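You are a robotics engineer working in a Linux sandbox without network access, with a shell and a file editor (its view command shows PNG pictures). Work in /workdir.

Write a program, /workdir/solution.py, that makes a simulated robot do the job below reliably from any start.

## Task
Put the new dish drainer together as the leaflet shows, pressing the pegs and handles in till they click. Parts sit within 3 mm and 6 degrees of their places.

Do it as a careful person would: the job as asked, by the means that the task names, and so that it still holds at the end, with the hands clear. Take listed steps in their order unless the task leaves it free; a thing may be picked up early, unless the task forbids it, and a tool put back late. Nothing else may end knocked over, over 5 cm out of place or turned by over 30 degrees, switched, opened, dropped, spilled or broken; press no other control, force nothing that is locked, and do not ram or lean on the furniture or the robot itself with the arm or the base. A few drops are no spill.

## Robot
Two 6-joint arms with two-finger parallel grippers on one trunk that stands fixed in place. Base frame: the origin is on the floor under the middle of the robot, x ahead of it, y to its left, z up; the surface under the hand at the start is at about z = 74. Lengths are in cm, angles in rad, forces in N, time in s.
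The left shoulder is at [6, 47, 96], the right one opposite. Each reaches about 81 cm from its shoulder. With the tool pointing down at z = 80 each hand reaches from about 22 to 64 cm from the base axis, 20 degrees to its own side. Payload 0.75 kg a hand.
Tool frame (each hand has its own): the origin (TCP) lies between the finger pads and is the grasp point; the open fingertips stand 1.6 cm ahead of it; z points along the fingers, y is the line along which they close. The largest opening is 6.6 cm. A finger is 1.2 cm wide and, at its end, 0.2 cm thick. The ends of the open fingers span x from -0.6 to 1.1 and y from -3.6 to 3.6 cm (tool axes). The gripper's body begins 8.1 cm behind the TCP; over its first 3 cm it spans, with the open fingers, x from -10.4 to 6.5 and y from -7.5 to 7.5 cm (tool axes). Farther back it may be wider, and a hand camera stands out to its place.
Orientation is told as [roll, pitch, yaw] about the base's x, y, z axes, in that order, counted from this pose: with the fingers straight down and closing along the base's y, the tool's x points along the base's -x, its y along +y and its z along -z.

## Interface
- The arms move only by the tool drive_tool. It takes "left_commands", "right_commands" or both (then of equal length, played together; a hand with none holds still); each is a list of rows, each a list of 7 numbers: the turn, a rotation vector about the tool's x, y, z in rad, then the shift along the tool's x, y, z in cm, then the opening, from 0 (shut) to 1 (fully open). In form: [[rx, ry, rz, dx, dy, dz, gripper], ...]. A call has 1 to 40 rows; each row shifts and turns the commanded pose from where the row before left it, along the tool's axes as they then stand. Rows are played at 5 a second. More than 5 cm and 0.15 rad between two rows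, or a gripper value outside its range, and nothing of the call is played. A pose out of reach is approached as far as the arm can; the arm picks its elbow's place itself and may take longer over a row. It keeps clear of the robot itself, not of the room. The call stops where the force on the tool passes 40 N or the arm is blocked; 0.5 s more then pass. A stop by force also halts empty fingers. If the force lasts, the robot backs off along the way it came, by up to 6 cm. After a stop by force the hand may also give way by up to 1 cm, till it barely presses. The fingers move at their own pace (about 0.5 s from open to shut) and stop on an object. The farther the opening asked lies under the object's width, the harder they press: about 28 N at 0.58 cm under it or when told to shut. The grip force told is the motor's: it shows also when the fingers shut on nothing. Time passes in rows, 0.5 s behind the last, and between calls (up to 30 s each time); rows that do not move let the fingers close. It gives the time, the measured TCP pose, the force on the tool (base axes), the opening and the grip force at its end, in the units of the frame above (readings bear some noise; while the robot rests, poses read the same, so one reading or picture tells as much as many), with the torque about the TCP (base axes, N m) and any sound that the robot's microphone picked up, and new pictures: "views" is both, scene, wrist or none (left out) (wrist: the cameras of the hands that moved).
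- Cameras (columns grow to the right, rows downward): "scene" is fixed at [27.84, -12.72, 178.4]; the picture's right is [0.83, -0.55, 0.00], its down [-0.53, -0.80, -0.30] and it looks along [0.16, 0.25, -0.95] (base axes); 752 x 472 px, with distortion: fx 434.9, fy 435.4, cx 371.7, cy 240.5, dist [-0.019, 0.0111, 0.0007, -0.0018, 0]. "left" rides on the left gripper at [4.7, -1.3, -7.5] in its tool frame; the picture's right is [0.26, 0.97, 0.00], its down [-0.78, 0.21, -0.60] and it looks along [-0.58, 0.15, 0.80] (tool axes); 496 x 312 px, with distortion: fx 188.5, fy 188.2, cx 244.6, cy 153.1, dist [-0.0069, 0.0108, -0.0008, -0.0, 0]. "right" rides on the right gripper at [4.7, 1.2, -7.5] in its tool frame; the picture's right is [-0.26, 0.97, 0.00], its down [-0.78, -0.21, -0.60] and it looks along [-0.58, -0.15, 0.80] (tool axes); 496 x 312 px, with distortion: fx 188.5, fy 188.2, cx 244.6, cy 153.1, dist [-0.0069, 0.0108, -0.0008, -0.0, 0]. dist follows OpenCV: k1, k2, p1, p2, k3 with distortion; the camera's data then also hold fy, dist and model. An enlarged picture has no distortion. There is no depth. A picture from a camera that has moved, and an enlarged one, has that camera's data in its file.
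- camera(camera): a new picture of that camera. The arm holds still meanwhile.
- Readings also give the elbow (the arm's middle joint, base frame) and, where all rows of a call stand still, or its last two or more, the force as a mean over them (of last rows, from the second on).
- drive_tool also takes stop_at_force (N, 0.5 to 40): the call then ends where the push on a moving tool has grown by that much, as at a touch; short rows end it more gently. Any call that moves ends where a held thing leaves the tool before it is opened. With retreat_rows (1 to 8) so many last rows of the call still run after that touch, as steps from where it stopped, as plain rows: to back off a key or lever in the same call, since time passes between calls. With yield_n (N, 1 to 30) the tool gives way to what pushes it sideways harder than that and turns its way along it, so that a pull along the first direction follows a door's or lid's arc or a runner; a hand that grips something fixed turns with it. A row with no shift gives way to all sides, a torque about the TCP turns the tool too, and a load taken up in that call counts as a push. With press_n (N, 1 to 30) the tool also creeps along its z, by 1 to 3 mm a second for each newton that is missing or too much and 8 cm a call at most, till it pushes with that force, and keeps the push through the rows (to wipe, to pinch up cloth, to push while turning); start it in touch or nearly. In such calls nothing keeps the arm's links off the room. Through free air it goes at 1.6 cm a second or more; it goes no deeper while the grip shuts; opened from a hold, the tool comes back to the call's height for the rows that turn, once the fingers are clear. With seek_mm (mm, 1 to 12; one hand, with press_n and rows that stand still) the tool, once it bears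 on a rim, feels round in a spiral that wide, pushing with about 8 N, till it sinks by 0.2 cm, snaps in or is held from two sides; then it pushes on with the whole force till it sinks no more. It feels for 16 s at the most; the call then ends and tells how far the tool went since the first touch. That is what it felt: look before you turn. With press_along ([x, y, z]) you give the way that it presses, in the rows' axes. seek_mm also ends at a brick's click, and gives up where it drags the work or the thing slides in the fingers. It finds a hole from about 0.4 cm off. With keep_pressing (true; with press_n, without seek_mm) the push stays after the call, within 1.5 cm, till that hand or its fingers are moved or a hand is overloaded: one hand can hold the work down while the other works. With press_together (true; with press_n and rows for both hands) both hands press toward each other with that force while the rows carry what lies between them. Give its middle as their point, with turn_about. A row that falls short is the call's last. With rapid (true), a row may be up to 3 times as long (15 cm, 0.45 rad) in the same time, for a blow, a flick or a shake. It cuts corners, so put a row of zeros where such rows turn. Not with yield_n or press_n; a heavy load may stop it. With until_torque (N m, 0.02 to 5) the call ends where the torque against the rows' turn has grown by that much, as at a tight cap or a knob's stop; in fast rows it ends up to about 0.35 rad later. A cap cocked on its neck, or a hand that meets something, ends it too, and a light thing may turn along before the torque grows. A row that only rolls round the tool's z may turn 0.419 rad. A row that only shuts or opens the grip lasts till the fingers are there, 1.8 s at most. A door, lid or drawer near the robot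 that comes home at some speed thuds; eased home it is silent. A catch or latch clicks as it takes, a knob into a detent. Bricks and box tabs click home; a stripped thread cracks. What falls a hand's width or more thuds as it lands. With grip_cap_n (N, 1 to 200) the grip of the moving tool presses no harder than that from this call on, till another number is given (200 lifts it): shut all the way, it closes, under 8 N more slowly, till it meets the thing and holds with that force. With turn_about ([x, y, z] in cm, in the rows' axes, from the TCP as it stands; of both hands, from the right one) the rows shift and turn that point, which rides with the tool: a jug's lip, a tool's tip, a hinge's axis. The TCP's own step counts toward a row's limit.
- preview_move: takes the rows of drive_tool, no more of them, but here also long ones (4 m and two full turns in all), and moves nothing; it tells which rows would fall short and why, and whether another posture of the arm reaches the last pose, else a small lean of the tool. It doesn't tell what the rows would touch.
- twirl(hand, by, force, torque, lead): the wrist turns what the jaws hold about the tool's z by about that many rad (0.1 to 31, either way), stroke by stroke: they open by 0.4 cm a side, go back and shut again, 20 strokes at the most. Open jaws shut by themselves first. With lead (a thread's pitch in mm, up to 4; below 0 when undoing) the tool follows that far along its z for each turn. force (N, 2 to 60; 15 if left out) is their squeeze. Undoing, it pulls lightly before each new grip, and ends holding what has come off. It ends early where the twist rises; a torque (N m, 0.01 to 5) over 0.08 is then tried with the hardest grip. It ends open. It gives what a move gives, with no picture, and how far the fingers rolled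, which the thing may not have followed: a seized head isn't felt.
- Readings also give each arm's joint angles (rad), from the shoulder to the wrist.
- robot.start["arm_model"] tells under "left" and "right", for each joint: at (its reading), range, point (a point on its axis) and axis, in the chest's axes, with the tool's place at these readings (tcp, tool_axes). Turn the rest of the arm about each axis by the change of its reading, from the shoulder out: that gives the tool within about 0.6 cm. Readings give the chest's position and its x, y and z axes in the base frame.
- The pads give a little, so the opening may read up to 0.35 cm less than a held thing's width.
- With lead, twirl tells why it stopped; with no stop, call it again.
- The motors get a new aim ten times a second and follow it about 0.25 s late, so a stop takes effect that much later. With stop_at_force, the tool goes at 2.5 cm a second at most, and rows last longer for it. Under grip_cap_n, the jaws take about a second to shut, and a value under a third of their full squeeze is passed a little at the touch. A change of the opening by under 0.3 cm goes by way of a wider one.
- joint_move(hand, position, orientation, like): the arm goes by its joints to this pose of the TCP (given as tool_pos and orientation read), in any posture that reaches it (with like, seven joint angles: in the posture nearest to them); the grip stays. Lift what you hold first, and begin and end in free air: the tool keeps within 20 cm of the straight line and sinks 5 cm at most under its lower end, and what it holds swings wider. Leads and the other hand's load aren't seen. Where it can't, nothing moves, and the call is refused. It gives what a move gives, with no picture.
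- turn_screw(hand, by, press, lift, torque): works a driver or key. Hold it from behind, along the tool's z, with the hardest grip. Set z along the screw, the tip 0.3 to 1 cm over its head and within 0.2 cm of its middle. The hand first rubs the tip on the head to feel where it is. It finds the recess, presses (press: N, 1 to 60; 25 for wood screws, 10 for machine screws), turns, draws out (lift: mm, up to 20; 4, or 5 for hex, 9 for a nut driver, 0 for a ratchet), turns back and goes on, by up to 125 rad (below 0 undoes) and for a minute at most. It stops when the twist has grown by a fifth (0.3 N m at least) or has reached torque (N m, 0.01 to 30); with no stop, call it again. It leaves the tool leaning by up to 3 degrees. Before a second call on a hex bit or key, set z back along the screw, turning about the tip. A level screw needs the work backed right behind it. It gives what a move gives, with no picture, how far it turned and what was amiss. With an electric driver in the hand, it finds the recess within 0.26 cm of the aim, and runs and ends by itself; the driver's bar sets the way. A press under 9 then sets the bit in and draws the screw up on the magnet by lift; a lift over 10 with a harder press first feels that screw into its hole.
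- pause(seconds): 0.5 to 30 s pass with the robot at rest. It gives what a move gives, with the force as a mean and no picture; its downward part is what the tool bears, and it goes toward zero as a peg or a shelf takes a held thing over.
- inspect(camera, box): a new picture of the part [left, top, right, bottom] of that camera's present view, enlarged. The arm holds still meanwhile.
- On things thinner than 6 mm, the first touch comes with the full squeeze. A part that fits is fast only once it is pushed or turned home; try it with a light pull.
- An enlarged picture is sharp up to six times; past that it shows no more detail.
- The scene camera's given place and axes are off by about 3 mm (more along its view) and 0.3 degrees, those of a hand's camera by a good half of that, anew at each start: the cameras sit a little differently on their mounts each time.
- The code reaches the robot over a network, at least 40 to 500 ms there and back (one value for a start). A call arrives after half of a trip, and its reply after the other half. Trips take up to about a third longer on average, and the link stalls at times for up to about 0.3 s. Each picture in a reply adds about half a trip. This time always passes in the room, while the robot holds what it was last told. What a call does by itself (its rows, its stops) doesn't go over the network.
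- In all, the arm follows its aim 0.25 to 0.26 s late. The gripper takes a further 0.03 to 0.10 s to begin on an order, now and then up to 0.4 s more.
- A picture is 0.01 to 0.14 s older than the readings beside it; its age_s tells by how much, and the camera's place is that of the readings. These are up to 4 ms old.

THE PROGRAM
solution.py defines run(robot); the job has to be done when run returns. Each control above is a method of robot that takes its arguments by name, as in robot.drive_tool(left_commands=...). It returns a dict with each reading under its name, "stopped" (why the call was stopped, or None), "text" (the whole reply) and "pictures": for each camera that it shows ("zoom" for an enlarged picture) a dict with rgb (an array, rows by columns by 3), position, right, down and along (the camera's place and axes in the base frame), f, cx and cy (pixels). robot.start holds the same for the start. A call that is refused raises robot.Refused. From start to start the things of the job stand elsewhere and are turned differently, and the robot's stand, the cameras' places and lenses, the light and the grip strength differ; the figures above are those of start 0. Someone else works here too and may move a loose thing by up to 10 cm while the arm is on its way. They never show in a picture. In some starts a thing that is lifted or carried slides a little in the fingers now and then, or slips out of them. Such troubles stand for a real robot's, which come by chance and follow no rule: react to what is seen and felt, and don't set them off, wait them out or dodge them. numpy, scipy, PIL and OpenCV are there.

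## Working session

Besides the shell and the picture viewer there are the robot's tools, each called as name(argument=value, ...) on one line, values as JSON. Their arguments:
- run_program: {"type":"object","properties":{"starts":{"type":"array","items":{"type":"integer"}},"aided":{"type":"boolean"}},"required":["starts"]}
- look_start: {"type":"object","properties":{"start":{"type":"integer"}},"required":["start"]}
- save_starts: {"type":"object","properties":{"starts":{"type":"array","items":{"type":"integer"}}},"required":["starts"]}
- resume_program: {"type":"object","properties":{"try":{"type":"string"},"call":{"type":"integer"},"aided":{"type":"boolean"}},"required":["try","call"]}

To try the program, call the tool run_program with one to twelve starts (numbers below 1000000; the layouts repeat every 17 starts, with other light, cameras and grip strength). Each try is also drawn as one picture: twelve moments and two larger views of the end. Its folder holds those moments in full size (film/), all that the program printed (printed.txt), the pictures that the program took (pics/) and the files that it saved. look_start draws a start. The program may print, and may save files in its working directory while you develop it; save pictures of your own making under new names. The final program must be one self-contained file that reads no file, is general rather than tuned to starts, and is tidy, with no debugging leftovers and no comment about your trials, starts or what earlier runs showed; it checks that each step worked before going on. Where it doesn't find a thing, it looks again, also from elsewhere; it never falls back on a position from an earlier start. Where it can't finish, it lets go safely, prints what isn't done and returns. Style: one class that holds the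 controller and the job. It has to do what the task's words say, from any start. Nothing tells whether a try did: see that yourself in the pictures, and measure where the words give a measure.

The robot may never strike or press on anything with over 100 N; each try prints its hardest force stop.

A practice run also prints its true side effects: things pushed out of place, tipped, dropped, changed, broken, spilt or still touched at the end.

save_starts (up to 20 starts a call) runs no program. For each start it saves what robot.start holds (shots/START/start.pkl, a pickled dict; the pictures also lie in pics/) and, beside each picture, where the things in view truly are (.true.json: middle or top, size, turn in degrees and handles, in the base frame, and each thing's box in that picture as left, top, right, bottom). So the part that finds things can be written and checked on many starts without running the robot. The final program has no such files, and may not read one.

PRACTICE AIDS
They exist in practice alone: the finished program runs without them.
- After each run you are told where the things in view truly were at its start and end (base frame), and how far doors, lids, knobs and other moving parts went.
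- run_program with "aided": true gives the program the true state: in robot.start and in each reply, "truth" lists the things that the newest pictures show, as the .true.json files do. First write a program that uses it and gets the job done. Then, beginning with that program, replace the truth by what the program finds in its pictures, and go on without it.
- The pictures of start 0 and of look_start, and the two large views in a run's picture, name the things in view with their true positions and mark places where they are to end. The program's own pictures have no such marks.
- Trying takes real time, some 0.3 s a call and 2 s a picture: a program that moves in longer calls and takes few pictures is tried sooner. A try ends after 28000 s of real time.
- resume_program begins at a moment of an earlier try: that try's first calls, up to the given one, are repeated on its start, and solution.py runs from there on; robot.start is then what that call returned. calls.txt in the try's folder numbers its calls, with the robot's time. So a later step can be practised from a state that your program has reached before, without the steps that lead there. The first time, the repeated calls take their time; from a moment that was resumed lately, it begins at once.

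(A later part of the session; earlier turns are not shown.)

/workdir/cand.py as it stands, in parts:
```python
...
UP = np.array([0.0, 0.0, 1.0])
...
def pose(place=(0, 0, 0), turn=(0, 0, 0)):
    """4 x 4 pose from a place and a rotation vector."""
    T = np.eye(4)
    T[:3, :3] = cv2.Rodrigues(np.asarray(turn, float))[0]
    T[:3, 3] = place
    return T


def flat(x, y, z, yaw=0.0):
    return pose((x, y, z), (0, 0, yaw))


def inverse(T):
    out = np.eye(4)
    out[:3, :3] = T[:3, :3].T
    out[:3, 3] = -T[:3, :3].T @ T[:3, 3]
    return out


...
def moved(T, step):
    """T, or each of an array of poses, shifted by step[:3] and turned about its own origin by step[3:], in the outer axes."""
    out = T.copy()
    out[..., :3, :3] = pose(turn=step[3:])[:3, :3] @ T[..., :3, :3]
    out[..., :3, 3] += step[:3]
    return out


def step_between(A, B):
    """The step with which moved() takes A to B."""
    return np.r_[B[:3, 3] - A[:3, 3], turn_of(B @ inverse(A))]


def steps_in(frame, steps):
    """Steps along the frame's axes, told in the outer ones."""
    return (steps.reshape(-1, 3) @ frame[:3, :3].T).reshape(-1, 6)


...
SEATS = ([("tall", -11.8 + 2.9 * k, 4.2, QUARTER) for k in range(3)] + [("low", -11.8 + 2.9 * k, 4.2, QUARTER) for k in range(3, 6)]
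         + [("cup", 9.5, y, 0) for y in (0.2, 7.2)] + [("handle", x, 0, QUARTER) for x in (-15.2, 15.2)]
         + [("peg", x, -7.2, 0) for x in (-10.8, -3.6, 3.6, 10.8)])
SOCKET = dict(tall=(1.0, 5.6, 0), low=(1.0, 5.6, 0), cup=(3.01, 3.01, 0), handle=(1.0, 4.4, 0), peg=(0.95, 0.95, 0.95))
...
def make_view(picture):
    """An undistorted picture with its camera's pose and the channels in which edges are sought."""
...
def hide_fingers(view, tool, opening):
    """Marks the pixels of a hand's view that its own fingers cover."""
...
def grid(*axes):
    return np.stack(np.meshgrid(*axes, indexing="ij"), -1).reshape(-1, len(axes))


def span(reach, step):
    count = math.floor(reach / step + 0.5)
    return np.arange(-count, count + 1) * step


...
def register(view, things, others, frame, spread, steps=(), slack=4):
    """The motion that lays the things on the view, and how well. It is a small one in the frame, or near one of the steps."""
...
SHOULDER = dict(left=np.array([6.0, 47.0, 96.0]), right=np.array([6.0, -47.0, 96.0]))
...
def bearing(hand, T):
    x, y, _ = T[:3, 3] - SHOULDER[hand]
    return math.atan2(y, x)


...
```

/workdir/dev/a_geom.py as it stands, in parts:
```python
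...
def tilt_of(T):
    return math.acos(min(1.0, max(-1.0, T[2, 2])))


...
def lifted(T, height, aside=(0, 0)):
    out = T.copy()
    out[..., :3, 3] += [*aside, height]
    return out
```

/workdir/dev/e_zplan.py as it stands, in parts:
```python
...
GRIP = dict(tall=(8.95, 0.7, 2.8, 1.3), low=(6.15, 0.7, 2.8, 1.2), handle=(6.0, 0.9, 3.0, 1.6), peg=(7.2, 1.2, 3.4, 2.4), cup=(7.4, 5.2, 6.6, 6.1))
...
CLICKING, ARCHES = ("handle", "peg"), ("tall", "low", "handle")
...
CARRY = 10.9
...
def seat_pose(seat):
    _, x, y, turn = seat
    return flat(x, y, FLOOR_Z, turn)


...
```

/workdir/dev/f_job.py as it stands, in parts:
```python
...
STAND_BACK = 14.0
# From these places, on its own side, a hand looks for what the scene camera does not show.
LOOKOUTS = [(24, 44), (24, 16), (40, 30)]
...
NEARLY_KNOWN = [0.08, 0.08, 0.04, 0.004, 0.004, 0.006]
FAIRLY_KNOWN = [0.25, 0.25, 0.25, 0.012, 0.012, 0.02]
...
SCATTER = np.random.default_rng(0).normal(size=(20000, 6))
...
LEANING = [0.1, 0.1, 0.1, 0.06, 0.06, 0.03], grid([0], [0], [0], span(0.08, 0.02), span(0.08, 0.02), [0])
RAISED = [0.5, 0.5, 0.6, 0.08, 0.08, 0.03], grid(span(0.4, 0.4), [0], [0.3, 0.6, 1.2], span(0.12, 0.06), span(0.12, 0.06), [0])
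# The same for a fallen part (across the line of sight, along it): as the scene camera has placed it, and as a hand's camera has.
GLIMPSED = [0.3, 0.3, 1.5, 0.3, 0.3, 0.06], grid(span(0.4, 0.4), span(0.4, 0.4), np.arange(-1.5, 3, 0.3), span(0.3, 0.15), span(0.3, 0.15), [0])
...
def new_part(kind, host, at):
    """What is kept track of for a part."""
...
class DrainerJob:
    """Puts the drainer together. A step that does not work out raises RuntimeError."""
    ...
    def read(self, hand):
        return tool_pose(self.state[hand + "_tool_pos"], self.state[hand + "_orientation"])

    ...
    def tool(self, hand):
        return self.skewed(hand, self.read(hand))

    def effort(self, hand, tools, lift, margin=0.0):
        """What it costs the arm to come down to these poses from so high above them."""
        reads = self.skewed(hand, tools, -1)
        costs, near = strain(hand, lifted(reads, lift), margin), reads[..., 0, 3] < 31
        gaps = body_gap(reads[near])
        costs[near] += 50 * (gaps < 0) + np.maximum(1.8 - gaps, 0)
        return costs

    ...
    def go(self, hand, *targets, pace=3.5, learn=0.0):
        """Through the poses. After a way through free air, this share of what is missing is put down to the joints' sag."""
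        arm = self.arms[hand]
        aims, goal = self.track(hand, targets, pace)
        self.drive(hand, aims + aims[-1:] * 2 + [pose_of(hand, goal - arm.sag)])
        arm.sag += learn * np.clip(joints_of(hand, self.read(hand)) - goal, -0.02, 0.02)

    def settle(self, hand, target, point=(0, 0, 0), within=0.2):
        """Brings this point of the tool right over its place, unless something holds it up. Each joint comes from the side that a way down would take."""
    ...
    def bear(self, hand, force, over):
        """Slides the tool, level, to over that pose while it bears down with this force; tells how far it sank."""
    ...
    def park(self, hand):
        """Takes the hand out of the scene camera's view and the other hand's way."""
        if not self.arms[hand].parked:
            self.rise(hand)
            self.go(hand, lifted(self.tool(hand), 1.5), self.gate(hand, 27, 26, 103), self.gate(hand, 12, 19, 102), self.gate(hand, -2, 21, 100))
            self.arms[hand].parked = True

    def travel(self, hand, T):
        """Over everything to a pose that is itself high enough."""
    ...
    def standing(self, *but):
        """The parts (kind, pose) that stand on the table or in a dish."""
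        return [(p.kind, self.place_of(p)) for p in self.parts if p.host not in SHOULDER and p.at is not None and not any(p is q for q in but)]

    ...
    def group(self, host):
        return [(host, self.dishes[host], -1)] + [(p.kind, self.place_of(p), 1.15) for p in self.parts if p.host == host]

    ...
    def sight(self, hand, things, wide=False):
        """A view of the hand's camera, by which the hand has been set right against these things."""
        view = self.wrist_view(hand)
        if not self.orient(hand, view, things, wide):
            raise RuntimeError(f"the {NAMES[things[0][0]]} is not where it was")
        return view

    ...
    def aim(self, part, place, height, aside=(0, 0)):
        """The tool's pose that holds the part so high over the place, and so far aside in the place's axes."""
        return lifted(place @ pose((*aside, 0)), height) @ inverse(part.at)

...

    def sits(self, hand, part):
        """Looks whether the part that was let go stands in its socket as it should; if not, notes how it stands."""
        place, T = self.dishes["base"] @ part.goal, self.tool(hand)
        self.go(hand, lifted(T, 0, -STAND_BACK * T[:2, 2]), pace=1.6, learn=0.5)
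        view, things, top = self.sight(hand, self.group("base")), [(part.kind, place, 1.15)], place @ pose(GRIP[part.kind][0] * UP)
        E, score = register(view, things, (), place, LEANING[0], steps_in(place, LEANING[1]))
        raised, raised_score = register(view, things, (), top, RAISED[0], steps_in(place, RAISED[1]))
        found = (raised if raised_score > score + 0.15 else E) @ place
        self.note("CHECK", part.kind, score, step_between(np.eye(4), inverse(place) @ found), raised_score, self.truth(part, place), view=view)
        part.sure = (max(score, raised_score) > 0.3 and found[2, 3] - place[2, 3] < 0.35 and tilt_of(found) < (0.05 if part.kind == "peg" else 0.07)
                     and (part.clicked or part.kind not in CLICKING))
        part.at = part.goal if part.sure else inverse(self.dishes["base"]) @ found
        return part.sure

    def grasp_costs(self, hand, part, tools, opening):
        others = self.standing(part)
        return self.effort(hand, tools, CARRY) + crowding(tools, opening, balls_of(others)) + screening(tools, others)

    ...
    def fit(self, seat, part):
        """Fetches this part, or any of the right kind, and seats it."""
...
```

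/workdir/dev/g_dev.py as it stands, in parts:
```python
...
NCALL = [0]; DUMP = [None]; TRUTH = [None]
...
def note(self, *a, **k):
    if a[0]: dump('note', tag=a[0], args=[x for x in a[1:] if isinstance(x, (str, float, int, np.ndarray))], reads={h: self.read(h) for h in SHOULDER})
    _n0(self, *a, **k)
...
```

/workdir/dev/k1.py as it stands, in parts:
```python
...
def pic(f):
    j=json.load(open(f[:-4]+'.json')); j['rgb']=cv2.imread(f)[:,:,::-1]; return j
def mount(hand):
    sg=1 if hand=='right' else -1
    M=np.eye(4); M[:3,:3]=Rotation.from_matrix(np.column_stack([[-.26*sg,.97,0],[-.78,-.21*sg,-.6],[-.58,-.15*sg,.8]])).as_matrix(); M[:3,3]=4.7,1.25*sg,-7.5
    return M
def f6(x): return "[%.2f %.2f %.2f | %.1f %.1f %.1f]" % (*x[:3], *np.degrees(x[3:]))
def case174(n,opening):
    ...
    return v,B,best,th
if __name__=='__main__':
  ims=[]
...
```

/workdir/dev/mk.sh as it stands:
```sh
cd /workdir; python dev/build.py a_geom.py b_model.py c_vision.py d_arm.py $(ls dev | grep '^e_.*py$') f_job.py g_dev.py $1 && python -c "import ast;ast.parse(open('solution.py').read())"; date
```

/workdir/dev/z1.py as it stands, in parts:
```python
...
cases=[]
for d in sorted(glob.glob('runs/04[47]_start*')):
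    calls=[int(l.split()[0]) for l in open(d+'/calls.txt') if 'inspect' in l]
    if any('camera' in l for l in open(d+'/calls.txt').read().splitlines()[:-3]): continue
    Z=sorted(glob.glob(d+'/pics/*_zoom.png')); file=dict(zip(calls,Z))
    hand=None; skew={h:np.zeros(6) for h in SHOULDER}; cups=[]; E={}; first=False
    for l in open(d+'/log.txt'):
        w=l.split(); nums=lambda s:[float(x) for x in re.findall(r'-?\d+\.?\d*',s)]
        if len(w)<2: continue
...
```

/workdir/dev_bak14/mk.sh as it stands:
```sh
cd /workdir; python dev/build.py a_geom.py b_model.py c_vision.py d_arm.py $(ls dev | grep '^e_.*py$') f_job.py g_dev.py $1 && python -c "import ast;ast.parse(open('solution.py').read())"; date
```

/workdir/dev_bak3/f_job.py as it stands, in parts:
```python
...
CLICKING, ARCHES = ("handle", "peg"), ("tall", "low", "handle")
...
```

```bash
cd /workdir && cat > dev/k2.py <<'E'
exec(open('/workdir/dev/k1.py').read().split("if __name__")[0])
nums=lambda s:[float(x) for x in re.findall(r'-?\d+\.?\d*',s)]
def cases_of(pat):
  cases=[]
  for d in sorted(glob.glob(pat)):
    calls=[int(l.split()[0]) for l in open(d+'/calls.txt') if 'inspect' in l]
    if any('camera' in l for l in open(d+'/calls.txt').read().splitlines()[:-3]): continue
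    file=dict(zip(calls,sorted(glob.glob(d+'/pics/*_zoom.png'))))
    E={}; filled=[]
    for l in open(d+'/log.txt'):
        w=l.split()
        if len(w)<2: continue
        if w[1]=='mount': E[w[2]]=nums(l[l.index('['):])
        if w[1]=='FIT':
            hand='left' if ') left' in l else 'right'; x=nums(l[l.index('('):l.index(')')]); seat=min(SEATS,key=lambda s:math.dist(s[1:3],x[:2]))
        if w[1:3]==['survey','base']: v=nums(l[l.index('['):]); B=flat(*v[:2],74,math.radians(v[2]))
        if w[1]=='hand':
            s=np.array(nums(l[l.index('['):l.index(']')])); s[3:]=np.radians(s[3:])
        if w[1]=='CHECK':
            if seat not in filled: filled.append(seat)
            n=int(w[0].split('/')[1])
            if w[2] in ARCHES: cases.append((d,n,file[n],hand,s.copy(),B,list(filled),seat,E[hand],l.strip()))
  return cases
def setup(c):
    d,n,f,hand,sk,B,filled,seat,E,l=c
    v=make_view(pic(f)); M=mount(hand)
    v.read=v.T@inverse(M); turn=flat(0,0,0,bearing(hand,v.read))[:3,:3]
    v.tool=moved(v.read,(sk.reshape(2,3)@turn.T).ravel()); v.T=v.tool@inverse(pose(E))@M
    hide_fingers(v,v.tool,GRIP[seat[0]][3])
    th=[('base',B,-1)]+[(s[0],B@seat_pose(s),1.15) for s in filled]
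    best=-1
    for search in [(NEARLY_KNOWN,),(FAIRLY_KNOWN, SCATTER[:5000] * FAIRLY_KNOWN, 3)]:
        E,s=register(v,th,(),pose(v.tool[:3,3]),*search)
        if s>best+0.05: v.tool,v.T,best=inverse(E)@v.tool,inverse(E)@v.T,s
        if best>0.72: break
    return v,B@seat_pose(seat),best
def scores(v,kind,place):
    E,score=register(v,[(kind,place,1.15)],(),place,LEANING[0],steps_in(place,LEANING[1])); out=[score]; L=SOCKET[kind][1]-0.4
    near=np.sign((inverse(place)@v.T)[0,3]); xs=[]
    for sg in (near,-near):
        P=place@pose((0.55*sg,0,0.6),(0,-0.6/L*sg,0))
        E,score=register(v,[(kind,P,1.15)],(),P,[0.04,0.12,0.02,0.06,0.004,0.03],steps_in(P,grid([0],span(.2,.2),[0],span(.08,.04),[0],[0]))); out.append(score)
        xs.append(step_between(np.eye(4),inverse(place)@E@P)[0]*sg)
    return np.array(out),np.array(xs)
if __name__=='__main__':
    v,B,s,th=case174(251,1.2); E,s=register(v,th(B,(0,1,2,3,5)),(),pose(v.tool[:3,3]),NEARLY_KNOWN); v.T=inverse(E)@v.T
    print('174',*scores(v,'low',B@seat_pose(SEATS[3])))
    R={}
    for c in cases_of('runs/04[47]_start*'):
        v,place,best=setup(c); s,xs=scores(v,c[7][0],place)
        R.setdefault(c[7][0],[]).append((s[1:].max()-s[0],c[0][5:],c[1],round(best,2),s,xs,c[-1].split()[3]))
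    for k,L in R.items():
        L.sort(key=lambda r:-r[0]); print(k,len(L),np.array([r[0] for r in L]))
        for r in L[:5]: print('   ',*r[1:])
E
time python dev/k2.py
```

```text
174 [0.81 0.87 0.65] [0.55 0.55]
tall 39 [ 0.1  -0.01 -0.03 -0.03 -0.04 -0.04 -0.05 -0.05 -0.05 -0.05 -0.08 -0.08 -0.08 -0.09 -0.09 -0.09 -0.09 -0.09 -0.1  -0.1  -0.1  -0.11 -0.12 -0.12 -0.12 -0.12 -0.13 -0.14 -0.14 -0.15 -0.15 -0.15 -0.15
 -0.17 -0.2  -0.23 -0.23 -0.3  -0.32]
    044_start137 112 0.72 [0.79 0.9  0.82] [0.55 0.55] 0.80
    044_start144 78 0.69 [0.94 0.78 0.93] [0.55 0.55] 0.93
    044_start136 169 0.58 [0.8  0.78 0.77] [0.55 0.55] 0.80
    044_start138 143 0.71 [0.92 0.88 0.88] [0.55 0.55] 0.92
    044_start146 138 0.67 [0.88 0.84 0.78] [0.55 0.55] 0.88
low 39 [ 0.08  0.06  0.05  0.05  0.03  0.03  0.01  0.01  0.01  0.   -0.   -0.   -0.01 -0.01 -0.02 -0.02 -0.03 -0.03 -0.03 -0.03 -0.03 -0.03 -0.03 -0.03 -0.03 -0.04 -0.04 -0.04 -0.04 -0.04 -0.05 -0.05 -0.05
 -0.06 -0.07 -0.07 -0.09 -0.11 -0.17]
    044_start136 225 0.55 [0.74 0.82 0.76] [0.55 0.55] 0.73
    044_start132 178 0.68 [0.78 0.84 0.81] [0.55 0.55] 0.78
    047_start162 223 0.69 [0.72 0.77 0.77] [0.55 0.54] 0.71
    044_start137 141 0.72 [0.82 0.86 0.87] [0.55 0.55] 0.81
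    044_start144 190 0.64 [0.85 0.88 0.8 ] [0.55 0.55] 0.85
handle 28 [-0.04 -0.06 -0.06 -0.06 -0.07 -0.07 -0.07 -0.08 -0.08 -0.08 -0.08 -0.08 -0.08 -0.09 -0.1  -0.1  -0.1  -0.1  -0.1  -0.1  -0.1  -0.11 -0.11 -0.12 -0.13 -0.15 -0.18 -0.2 ]
    044_start136 340 0.75 [0.7  0.63 0.66] [0.55 0.55] 0.69
    044_start132 342 0.76 [0.88 0.79 0.82] [0.57 0.54] 0.88
    044_start132 310 0.75 [0.82 0.71 0.76] [0.58 0.55] 0.82
    044_start136 397 0.75 [0.86 0.76 0.8 ] [0.58 0.54] 0.86
    044_start131 315 0.75 [0.85 0.67 0.78] [0.55 0.55] 0.86
real	0m23.198s
user	0m22.746s
sys	0m0.380s
```

```bash
cd /workdir && cat > dev/k3.py <<'E'
exec(open('/workdir/dev/k2.py').read().split("if __name__=='__main__':\n    v,B")[0])
def scores(v,kind,place,others):
    E,score=register(v,[(kind,place,1.15)],others,place,LEANING[0],steps_in(place,LEANING[1])); out=[score]; L=SOCKET[kind][1]-0.4
    near=np.sign((inverse(place)@v.T)[0,3])
    for sg in (near,-near):
        P=place@pose((0.55*sg,0,0.6),(0,-0.6/L*sg,0))
        E,score=register(v,[(kind,P,1.15)],others,P,[0.06,0.12,0.02,0.06,0.004,0.03],steps_in(P,grid([0],span(.2,.2),[0],span(.08,.04),[0],[0]))); out.append(score)
    top=place@pose(GRIP[kind][0]*UP)
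    E,score=register(v,[(kind,place,1.15)],others,top,RAISED[0],steps_in(place,RAISED[1])); out.append(score)
    return np.array(out),f6(step_between(np.eye(4),inverse(place)@E@place))
if __name__=='__main__':
    for n,op in ((280,1.2),(263,.7),(265,.7)):
        v,B,s,th=case174(n,op); ks=(0,1,2,3,4,5) if n==280 else (0,1,2,3,5)
        E,s=register(v,th(B,ks),(),pose(v.tool[:3,3]),NEARLY_KNOWN); v.T=inverse(E)@v.T
        print('174',n,s,(inverse(B@seat_pose(SEATS[3]))@v.T)[:3,3],*scores(v,'low',B@seat_pose(SEATS[3]),th(B,[k for k in ks if k!=3])[1:]))
    R={}
    for c in cases_of('runs/04[47]_start*'):
        if c[7][0]=='handle': continue
        v,place,best=setup(c); B=c[5]
        for seat in c[6]:
            k=round((c[7][1]-seat[1])/2.9)
            if k in (1,2,3,-2):
                s,xs=scores(v,seat[0],B@seat_pose(seat),[(o[0],B@seat_pose(o),1.15) for o in c[6] if o!=seat])
                R.setdefault((seat[0],k),[]).append((s[1:3].max()-s[0],c[0][5:],c[1],round(best,2),s,xs,(inverse(B@seat_pose(seat))@v.T)[:3,3]))
    for k,L in sorted(R.items()):
        L.sort(key=lambda r:-r[0]); print(k,len(L),np.percentile([r[0] for r in L],[100,90,50,10,0]),'raised',np.percentile([r[4][3]-r[4][0] for r in L],[100,90,50]),'lean',np.percentile([r[4][0] for r in L],[0,10,50]))
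        for r in L[:2]: print('   ',*r[1:])
E
time python dev/k3.py
```

```text
174 280 0.6447379374135789 [-9.26 -3.98 19.79] [0.83 0.93 0.76 0.93] [-0.23 0.10 0.38 | 0.4 2.8 -0.4]
174 263 0.6655501163051591 [-9.47 -3.29 24.04] [0.76 0.76 0.54 0.73] [-0.01 0.06 0.17 | 0.0 2.0 -0.9]
174 265 0.4875479971645995 [-6.03 -3.92 16.27] [0.69 0.94 0.67 0.98] [-0.59 0.02 0.66 | 0.8 5.7 0.3]
('low', -2) 8 [ 0.01  0.   -0.05 -0.11 -0.13] raised [ 0.02  0.01 -0.  ] lean [0.91 0.93 0.94]
    044_start140 253 0.71 [0.91 0.91 0.92 0.9 ] [0.00 0.06 -0.02 | 0.5 -0.3 0.2] [-8.7   1.66 20.18]
    044_start146 224 0.7 [0.93 0.85 0.93 0.92] [0.06 0.03 0.13 | -0.3 0.1 0.9] [-12.11   2.06  18.93]
('low', 1) 10 [ 0.13  0.09 -0.   -0.08 -0.08] raised [0.09 0.08 0.02] lean [0.62 0.71 0.77]
    044_start131 210 0.64 [0.62 0.73 0.74 0.66] [-0.05 -0.19 0.08 | -1.5 0.7 -0.7] [-4.59 -4.01 20.93]
    044_start143 242 0.69 [0.72 0.72 0.81 0.66] [0.01 -0.08 0.07 | -1.1 0.1 0.2] [-4.45 -3.75 20.92]
('low', 2) 5 [-0.11 -0.12 -0.13 -0.16 -0.17] raised [0.01 0.01 0.  ] lean [0.95 0.95 0.96]
    047_start160 226 0.69 [0.95 0.74 0.84 0.96] [-0.08 0.10 0.03 | 1.1 -0.1 0.5] [-4.19 -6.68 21.29]
    044_start131 237 0.64 [0.95 0.76 0.82 0.95] [0.00 0.09 -0.01 | 1.1 -0.2 -0.4] [-4.31 -6.61 21.04]
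('tall', -2) 1 [-0.12 -0.12 -0.12 -0.12 -0.12] raised [0.01 0.01 0.01] lean [0.92 0.92 0.92]
    044_start146 138 0.67 [0.92 0.64 0.8  0.93] [-0.11 0.02 0.16 | -0.6 -0.7 0.1] [-12.83   4.35  18.61]
('tall', 1) 37 [-0.01 -0.08 -0.33 -0.38 -0.48] raised [0.07 0.03 0.01] lean [0.74 0.83 0.9 ]
    044_start137 112 0.72 [0.89 0.87 0.89 0.91] [0.20 0.03 0.07 | 0.1 -0.7 0.0] [-12.65  -2.24  19.17]
    044_start136 169 0.58 [0.82 0.7  0.77 0.86] [0.36 -0.13 0.05 | -0.8 -1.7 -0.1] [ 9.34 -1.59 19.79]
('tall', 2) 38 [-0.08 -0.25 -0.36 -0.5  -0.63] raised [0.05 0.03 0.01] lean [0.7  0.81 0.88]
    044_start137 112 0.72 [0.94 0.86 0.71 0.98] [-0.10 -0.04 0.18 | -0.0 0.3 0.2] [-12.65  -5.14  19.17]
    044_start136 169 0.58 [0.79 0.51 0.7  0.8 ] [-0.03 -0.02 0.18 | 0.4 0.5 -0.1] [ 9.34 -4.49 19.79]
('tall', 3) 39 [-0.23 -0.31 -0.45 -0.62 -0.63] raised [0.07 0.03 0.  ] lean [0.77 0.8  0.88]
    044_start137 170 0.72 [0.94 0.26 0.71 0.95] [-0.03 -0.05 0.07 | 0.8 -0.9 0.2] [-12.81  -9.95  19.16]
    044_start146 193 0.7 [0.95 0.2  0.71 0.95] [0.02 -0.01 -0.13 | 0.3 -0.3 0.0] [-12.5  -10.46  18.41]
real	0m34.583s
user	0m34.501s
sys	0m0.244s
```

```bash
cd /workdir && sed -n 86,97p dev/f_job.py && grep -n "ARCHES\b.*=\|CLICKING.*=\|HOOPS" dev/[a-f]_*.py | head -5 && grep -n "def lifted" -A6 dev/a_geom.py && cp dev/f_job.py /tmp/f_job_v5.py && python - <<'E'
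p='dev/f_job.py'; s=open(p).read()
old=s[s.index("    def sits(self, hand, part):"):s.index("    def grasp_costs(")]
new='''    def vantage(self, hand, part):
        """The pose from which the hand looks at the part under it. A hoop is looked at from its side, for end-on a raised end hardly shows."""
        T = self.tool(hand)
        T = lifted(T, 0, -STAND_BACK * T[:2, 2])
        if part.kind not in HOOPS:
            return T
        tools = np.array([lifted(T, 0, 1.2 * T[:2, 0] + side * (T @ self.arms[hand].mount)[:2, 0]) for side in (-STAND_ASIDE, STAND_ASIDE)])
        return tools[np.argmin(self.effort(hand, tools, 0))]

    def sits(self, hand, part):
        """Looks whether the part that was let go stands in its socket as it should; if not, notes how it stands."""
        place, hoop = self.dishes["base"] @ part.goal, part.kind in HOOPS
        self.go(hand, self.vantage(hand, part), pace=1.6, learn=0.5)
        view = self.sight(hand, self.group("base"))
        others = [(kind, T, 0) for kind, T in self.standing(part) if hoop]
        ways = [(place, place, LEANING), (place, place @ pose(GRIP[part.kind][0] * UP), RAISED)] + [(P, P, PERCHED) for P in place @ PERCHES if hoop]
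        fits = [(*register(view, [(part.kind, P, 1.15)], others, frame, spread, steps_in(P, steps)), P) for P, frame, (spread, steps) in ways]
        best = max(fits, key=lambda fit: fit[1])
        E, score, P = best if best[1] > fits[0][1] + (0.04 if hoop else 0.15) else fits[0]
        found = E @ P
        self.note("CHECK", part.kind, *[fit[1] for fit in fits], step_between(np.eye(4), inverse(place) @ found), (inverse(place) @ view.T)[:3, 3], self.truth(part, place), view=view)
        part.sure = (best[1] > 0.3 and found[2, 3] - place[2, 3] < 0.35 and tilt_of(found) < (0.05 if part.kind == "peg" else 0.07)
                     and (part.clicked or part.kind not in CLICKING))
        part.at = part.goal if part.sure else inverse(self.dishes["base"]) @ found
        return part.sure

'''.replace("E, score, P = best","E, _, P = best")
s=s.replace(old,new)
s=s.replace('''# From these places, on its own side''','''# The hand stands so far aside to look at a hoop that it has seated.
STAND_ASIDE = 8.0
# From these places, on its own side''')
s=s.replace('''# The same for a fallen part (across''','''# The same for a hoop whose bar lies on an end of the socket, and its two poses there.
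PERCHED = [0.1, 0.12, 0.02, 0.06, 0.004, 0.03], grid([0], span(0.2, 0.2), [0], span(0.08, 0.04), [0], [0])
PERCHES = np.array([pose((0.6 * end, 0, 0.6), (0, -0.115 * end, 0)) for end in (-1, 1)])
# The same for a fallen part (across''')
open(p,'w').write(s)
E
grep -n '"tall", "low"' dev/[a-f]_*.py | cut -c1-220
```

```text
    def tool(self, hand):
        return self.skewed(hand, self.read(hand))

    def effort(self, hand, tools, lift, margin=0.0):
        """What it costs the arm to come down to these poses from so high above them."""
        reads = self.skewed(hand, tools, -1)
        costs, near = strain(hand, lifted(reads, lift), margin), reads[..., 0, 3] < 31
        gaps = body_gap(reads[near])
        costs[near] += 50 * (gaps < 0) + np.maximum(1.8 - gaps, 0)
        return costs

    def listen(self, reply):
dev/e_zplan.py:9:CLICKING, ARCHES = ("handle", "peg"), ("tall", "low", "handle")
dev/f_job.py:100:            parts = [p for p in self.parts if p.kind in CLICKING and p.host in ("base", *SHOULDER) and p.clicked == (sound == "pop")]
dev/f_job.py:628:        clicks, here = part.kind in CLICKING and host == "base", self.offset(part, place)
79:def lifted(T, height, aside=(0, 0)):
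80-    out = T.copy()
81-    out[..., :3, 3] += [*aside, height]
82-    return out
83-
84-
dev/e_zplan.py:9:CLICKING, ARCHES = ("handle", "peg"), ("tall", "low", "handle")
dev/e_zplan.py:21:    styles = grid([0, 0.2, 0.36, 0.5, 0.64][kind == "handle":], [0, -0.12, 0.12] if kind in ("tall", "low") else [0])
dev/e_zplan.py:198:                elif seat[0] in ("tall", "low"):
```

```bash
cd /workdir && python - <<'E'
p='dev/e_zplan.py'; s=open(p).read()
s=s.replace('CLICKING, ARCHES = ("handle", "peg"), ("tall", "low", "handle")','CLICKING, HOOPS, ARCHES = ("handle", "peg"), ("tall", "low"), ("tall", "low", "handle")')
s=s.replace('in ("tall", "low")','in HOOPS')
open(p,'w').write(s)
p='dev/f_job.py'; s=open(p).read()
s=s.replace('''for side in (-STAND_ASIDE, STAND_ASIDE)])
        return tools[np.argmin(self.effort(hand, tools, 0))]''','''for side in (-STAND_ASIDE, STAND_ASIDE, 0)])
        return tools[np.argmin(self.effort(hand, tools, 0) + [0, 0, 10])]''')
open(p,'w').write(s)
E
cat > dev/k_perch.py <<'E'

_insert = DrainerJob.insert
PERCHED_SO_FAR = []
def insert(self, hand, part, host, place):
    if part.kind not in HOOPS or host != 'base' or getattr(part, 'forced', 0):
        return _insert(self, hand, part, host, place)
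    part.forced = 1
    rng = np.random.default_rng(int(self.state['time'] * 10))
    if part.kind == 'tall' and rng.random() < 0.55 or part.kind == 'low' and rng.random() < 0.2:
        return _insert(self, hand, part, host, place)
    high = self.aim(part, place, CARRY)
    self.travel(hand, lifted(high, 0, -STAND_BACK * high[:2, 2]))
    self.sight(hand, self.group(host), wide=True)
    self.go(hand, self.aim(part, place, CARRY), self.aim(part, place, 3.0), pace=1.5, learn=0.5)
    self.sight(hand, self.group(host))
    middle = np.array([rng.choice([-1, 1]) * rng.uniform(0.65, 0.95), 0])
    self.settle(hand, self.aim(part, place, 1.75, middle), part.at[:3, 3], 0.12)
    self.go(hand, self.aim(part, place, 0.8, middle), pace=0.3)
    part.touched = True
    self.bear(hand, 4, self.aim(part, place, 0, middle * 0.7))
    self.note('FORCED', part.kind, middle, self.truth(part, place))
DrainerJob.insert = insert
class Enough(Exception): pass
_fit = DrainerJob.fit
def fit(self, seat, part):
    if seat[0] not in HOOPS or NCALL[0] > 340: raise Enough()
    return _fit(self, seat, part)
DrainerJob.fit = fit
def run(robot):
    job = DrainerJob(robot)
    try: job.run()
    except Enough:
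        for hand in SHOULDER: job.park(hand)
        job.note('END', [(p.kind, p.sure, p.repairs) for p in job.parts if p.host == 'base'], job.verdict())
E
sh dev/mk.sh k_perch.py && python - <<'E'
# offline smoke test of sits() on the stored picture
import sys; sys.argv=['x']
exec(open('/workdir/dev/k1.py').read().split("if __name__")[0])
for n,ks in ((280,(0,1,2,3,4,5)),(251,(0,1,2,3,5))):
    v,B,s,th=case174(n,1.2)
    E,s=register(v,th(B,ks),(),pose(v.tool[:3,3]),NEARLY_KNOWN); v.T=inverse(E)@v.T
    job=DrainerJob.__new__(DrainerJob); job.dishes={'base':B}; job.parts=[new_part(SEATS[k][0],'base',seat_pose(SEATS[k])) for k in ks]
    for p in job.parts: p.goal=p.at
    job.arms={'left':SimpleNamespace(mount=mount('left'),skew=np.zeros(6))}
    job.tool=lambda h:v.tool; job.go=lambda h,T,**k:print('  go',T[:3,3]-v.tool[:3,3]); job.sight=lambda *a:v; job.truth=lambda *a:''
    job.note=lambda *a,**k:print(*[f6(x) if getattr(x,'shape',0)==(6,) else x for x in a])
    for k in (2,3): t=time.time(); print(job.sits('left',job.parts[k]),time.time()-t)
E
```

```text
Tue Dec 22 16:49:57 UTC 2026
  go [-3.14 -7.18  0.  ]
CHECK tall 0.9235911107854677 0.9327522039610711 0.3626076758970055 0.6265208399427663 [0.02 0.05 0.01 | 0.5 -0.8 0.1] [-9.26 -6.88 19.79] 
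True 0.13827252388000488
  go [-3.14 -7.18  0.  ]
CHECK low 0.8277886327771489 0.9255046784021862 0.9476763326812332 0.7729800615828692 [-0.62 0.03 0.60 | 0.4 6.6 0.4] [-9.26 -3.98 19.79] 
False 0.12415337562561035
  go [-1.44  6.96  0.  ]
CHECK tall 0.8983054846257551 0.9064053572054075 0.5948919300932493 0.5583351840617491 [-0.02 0.01 0.02 | -0.1 -0.2 0.6] [-3.77 -5.97 21.89] 
True 0.14282488822937012
  go [-1.44  6.96  0.  ]
CHECK low 0.8094628362978157 0.9054612417211368 0.9095847221874067 0.6498521547144505 [-0.61 -0.04 0.60 | -0.4 6.6 0.4] [-3.77 -3.07 21.89] 
False 0.11988019943237305
```

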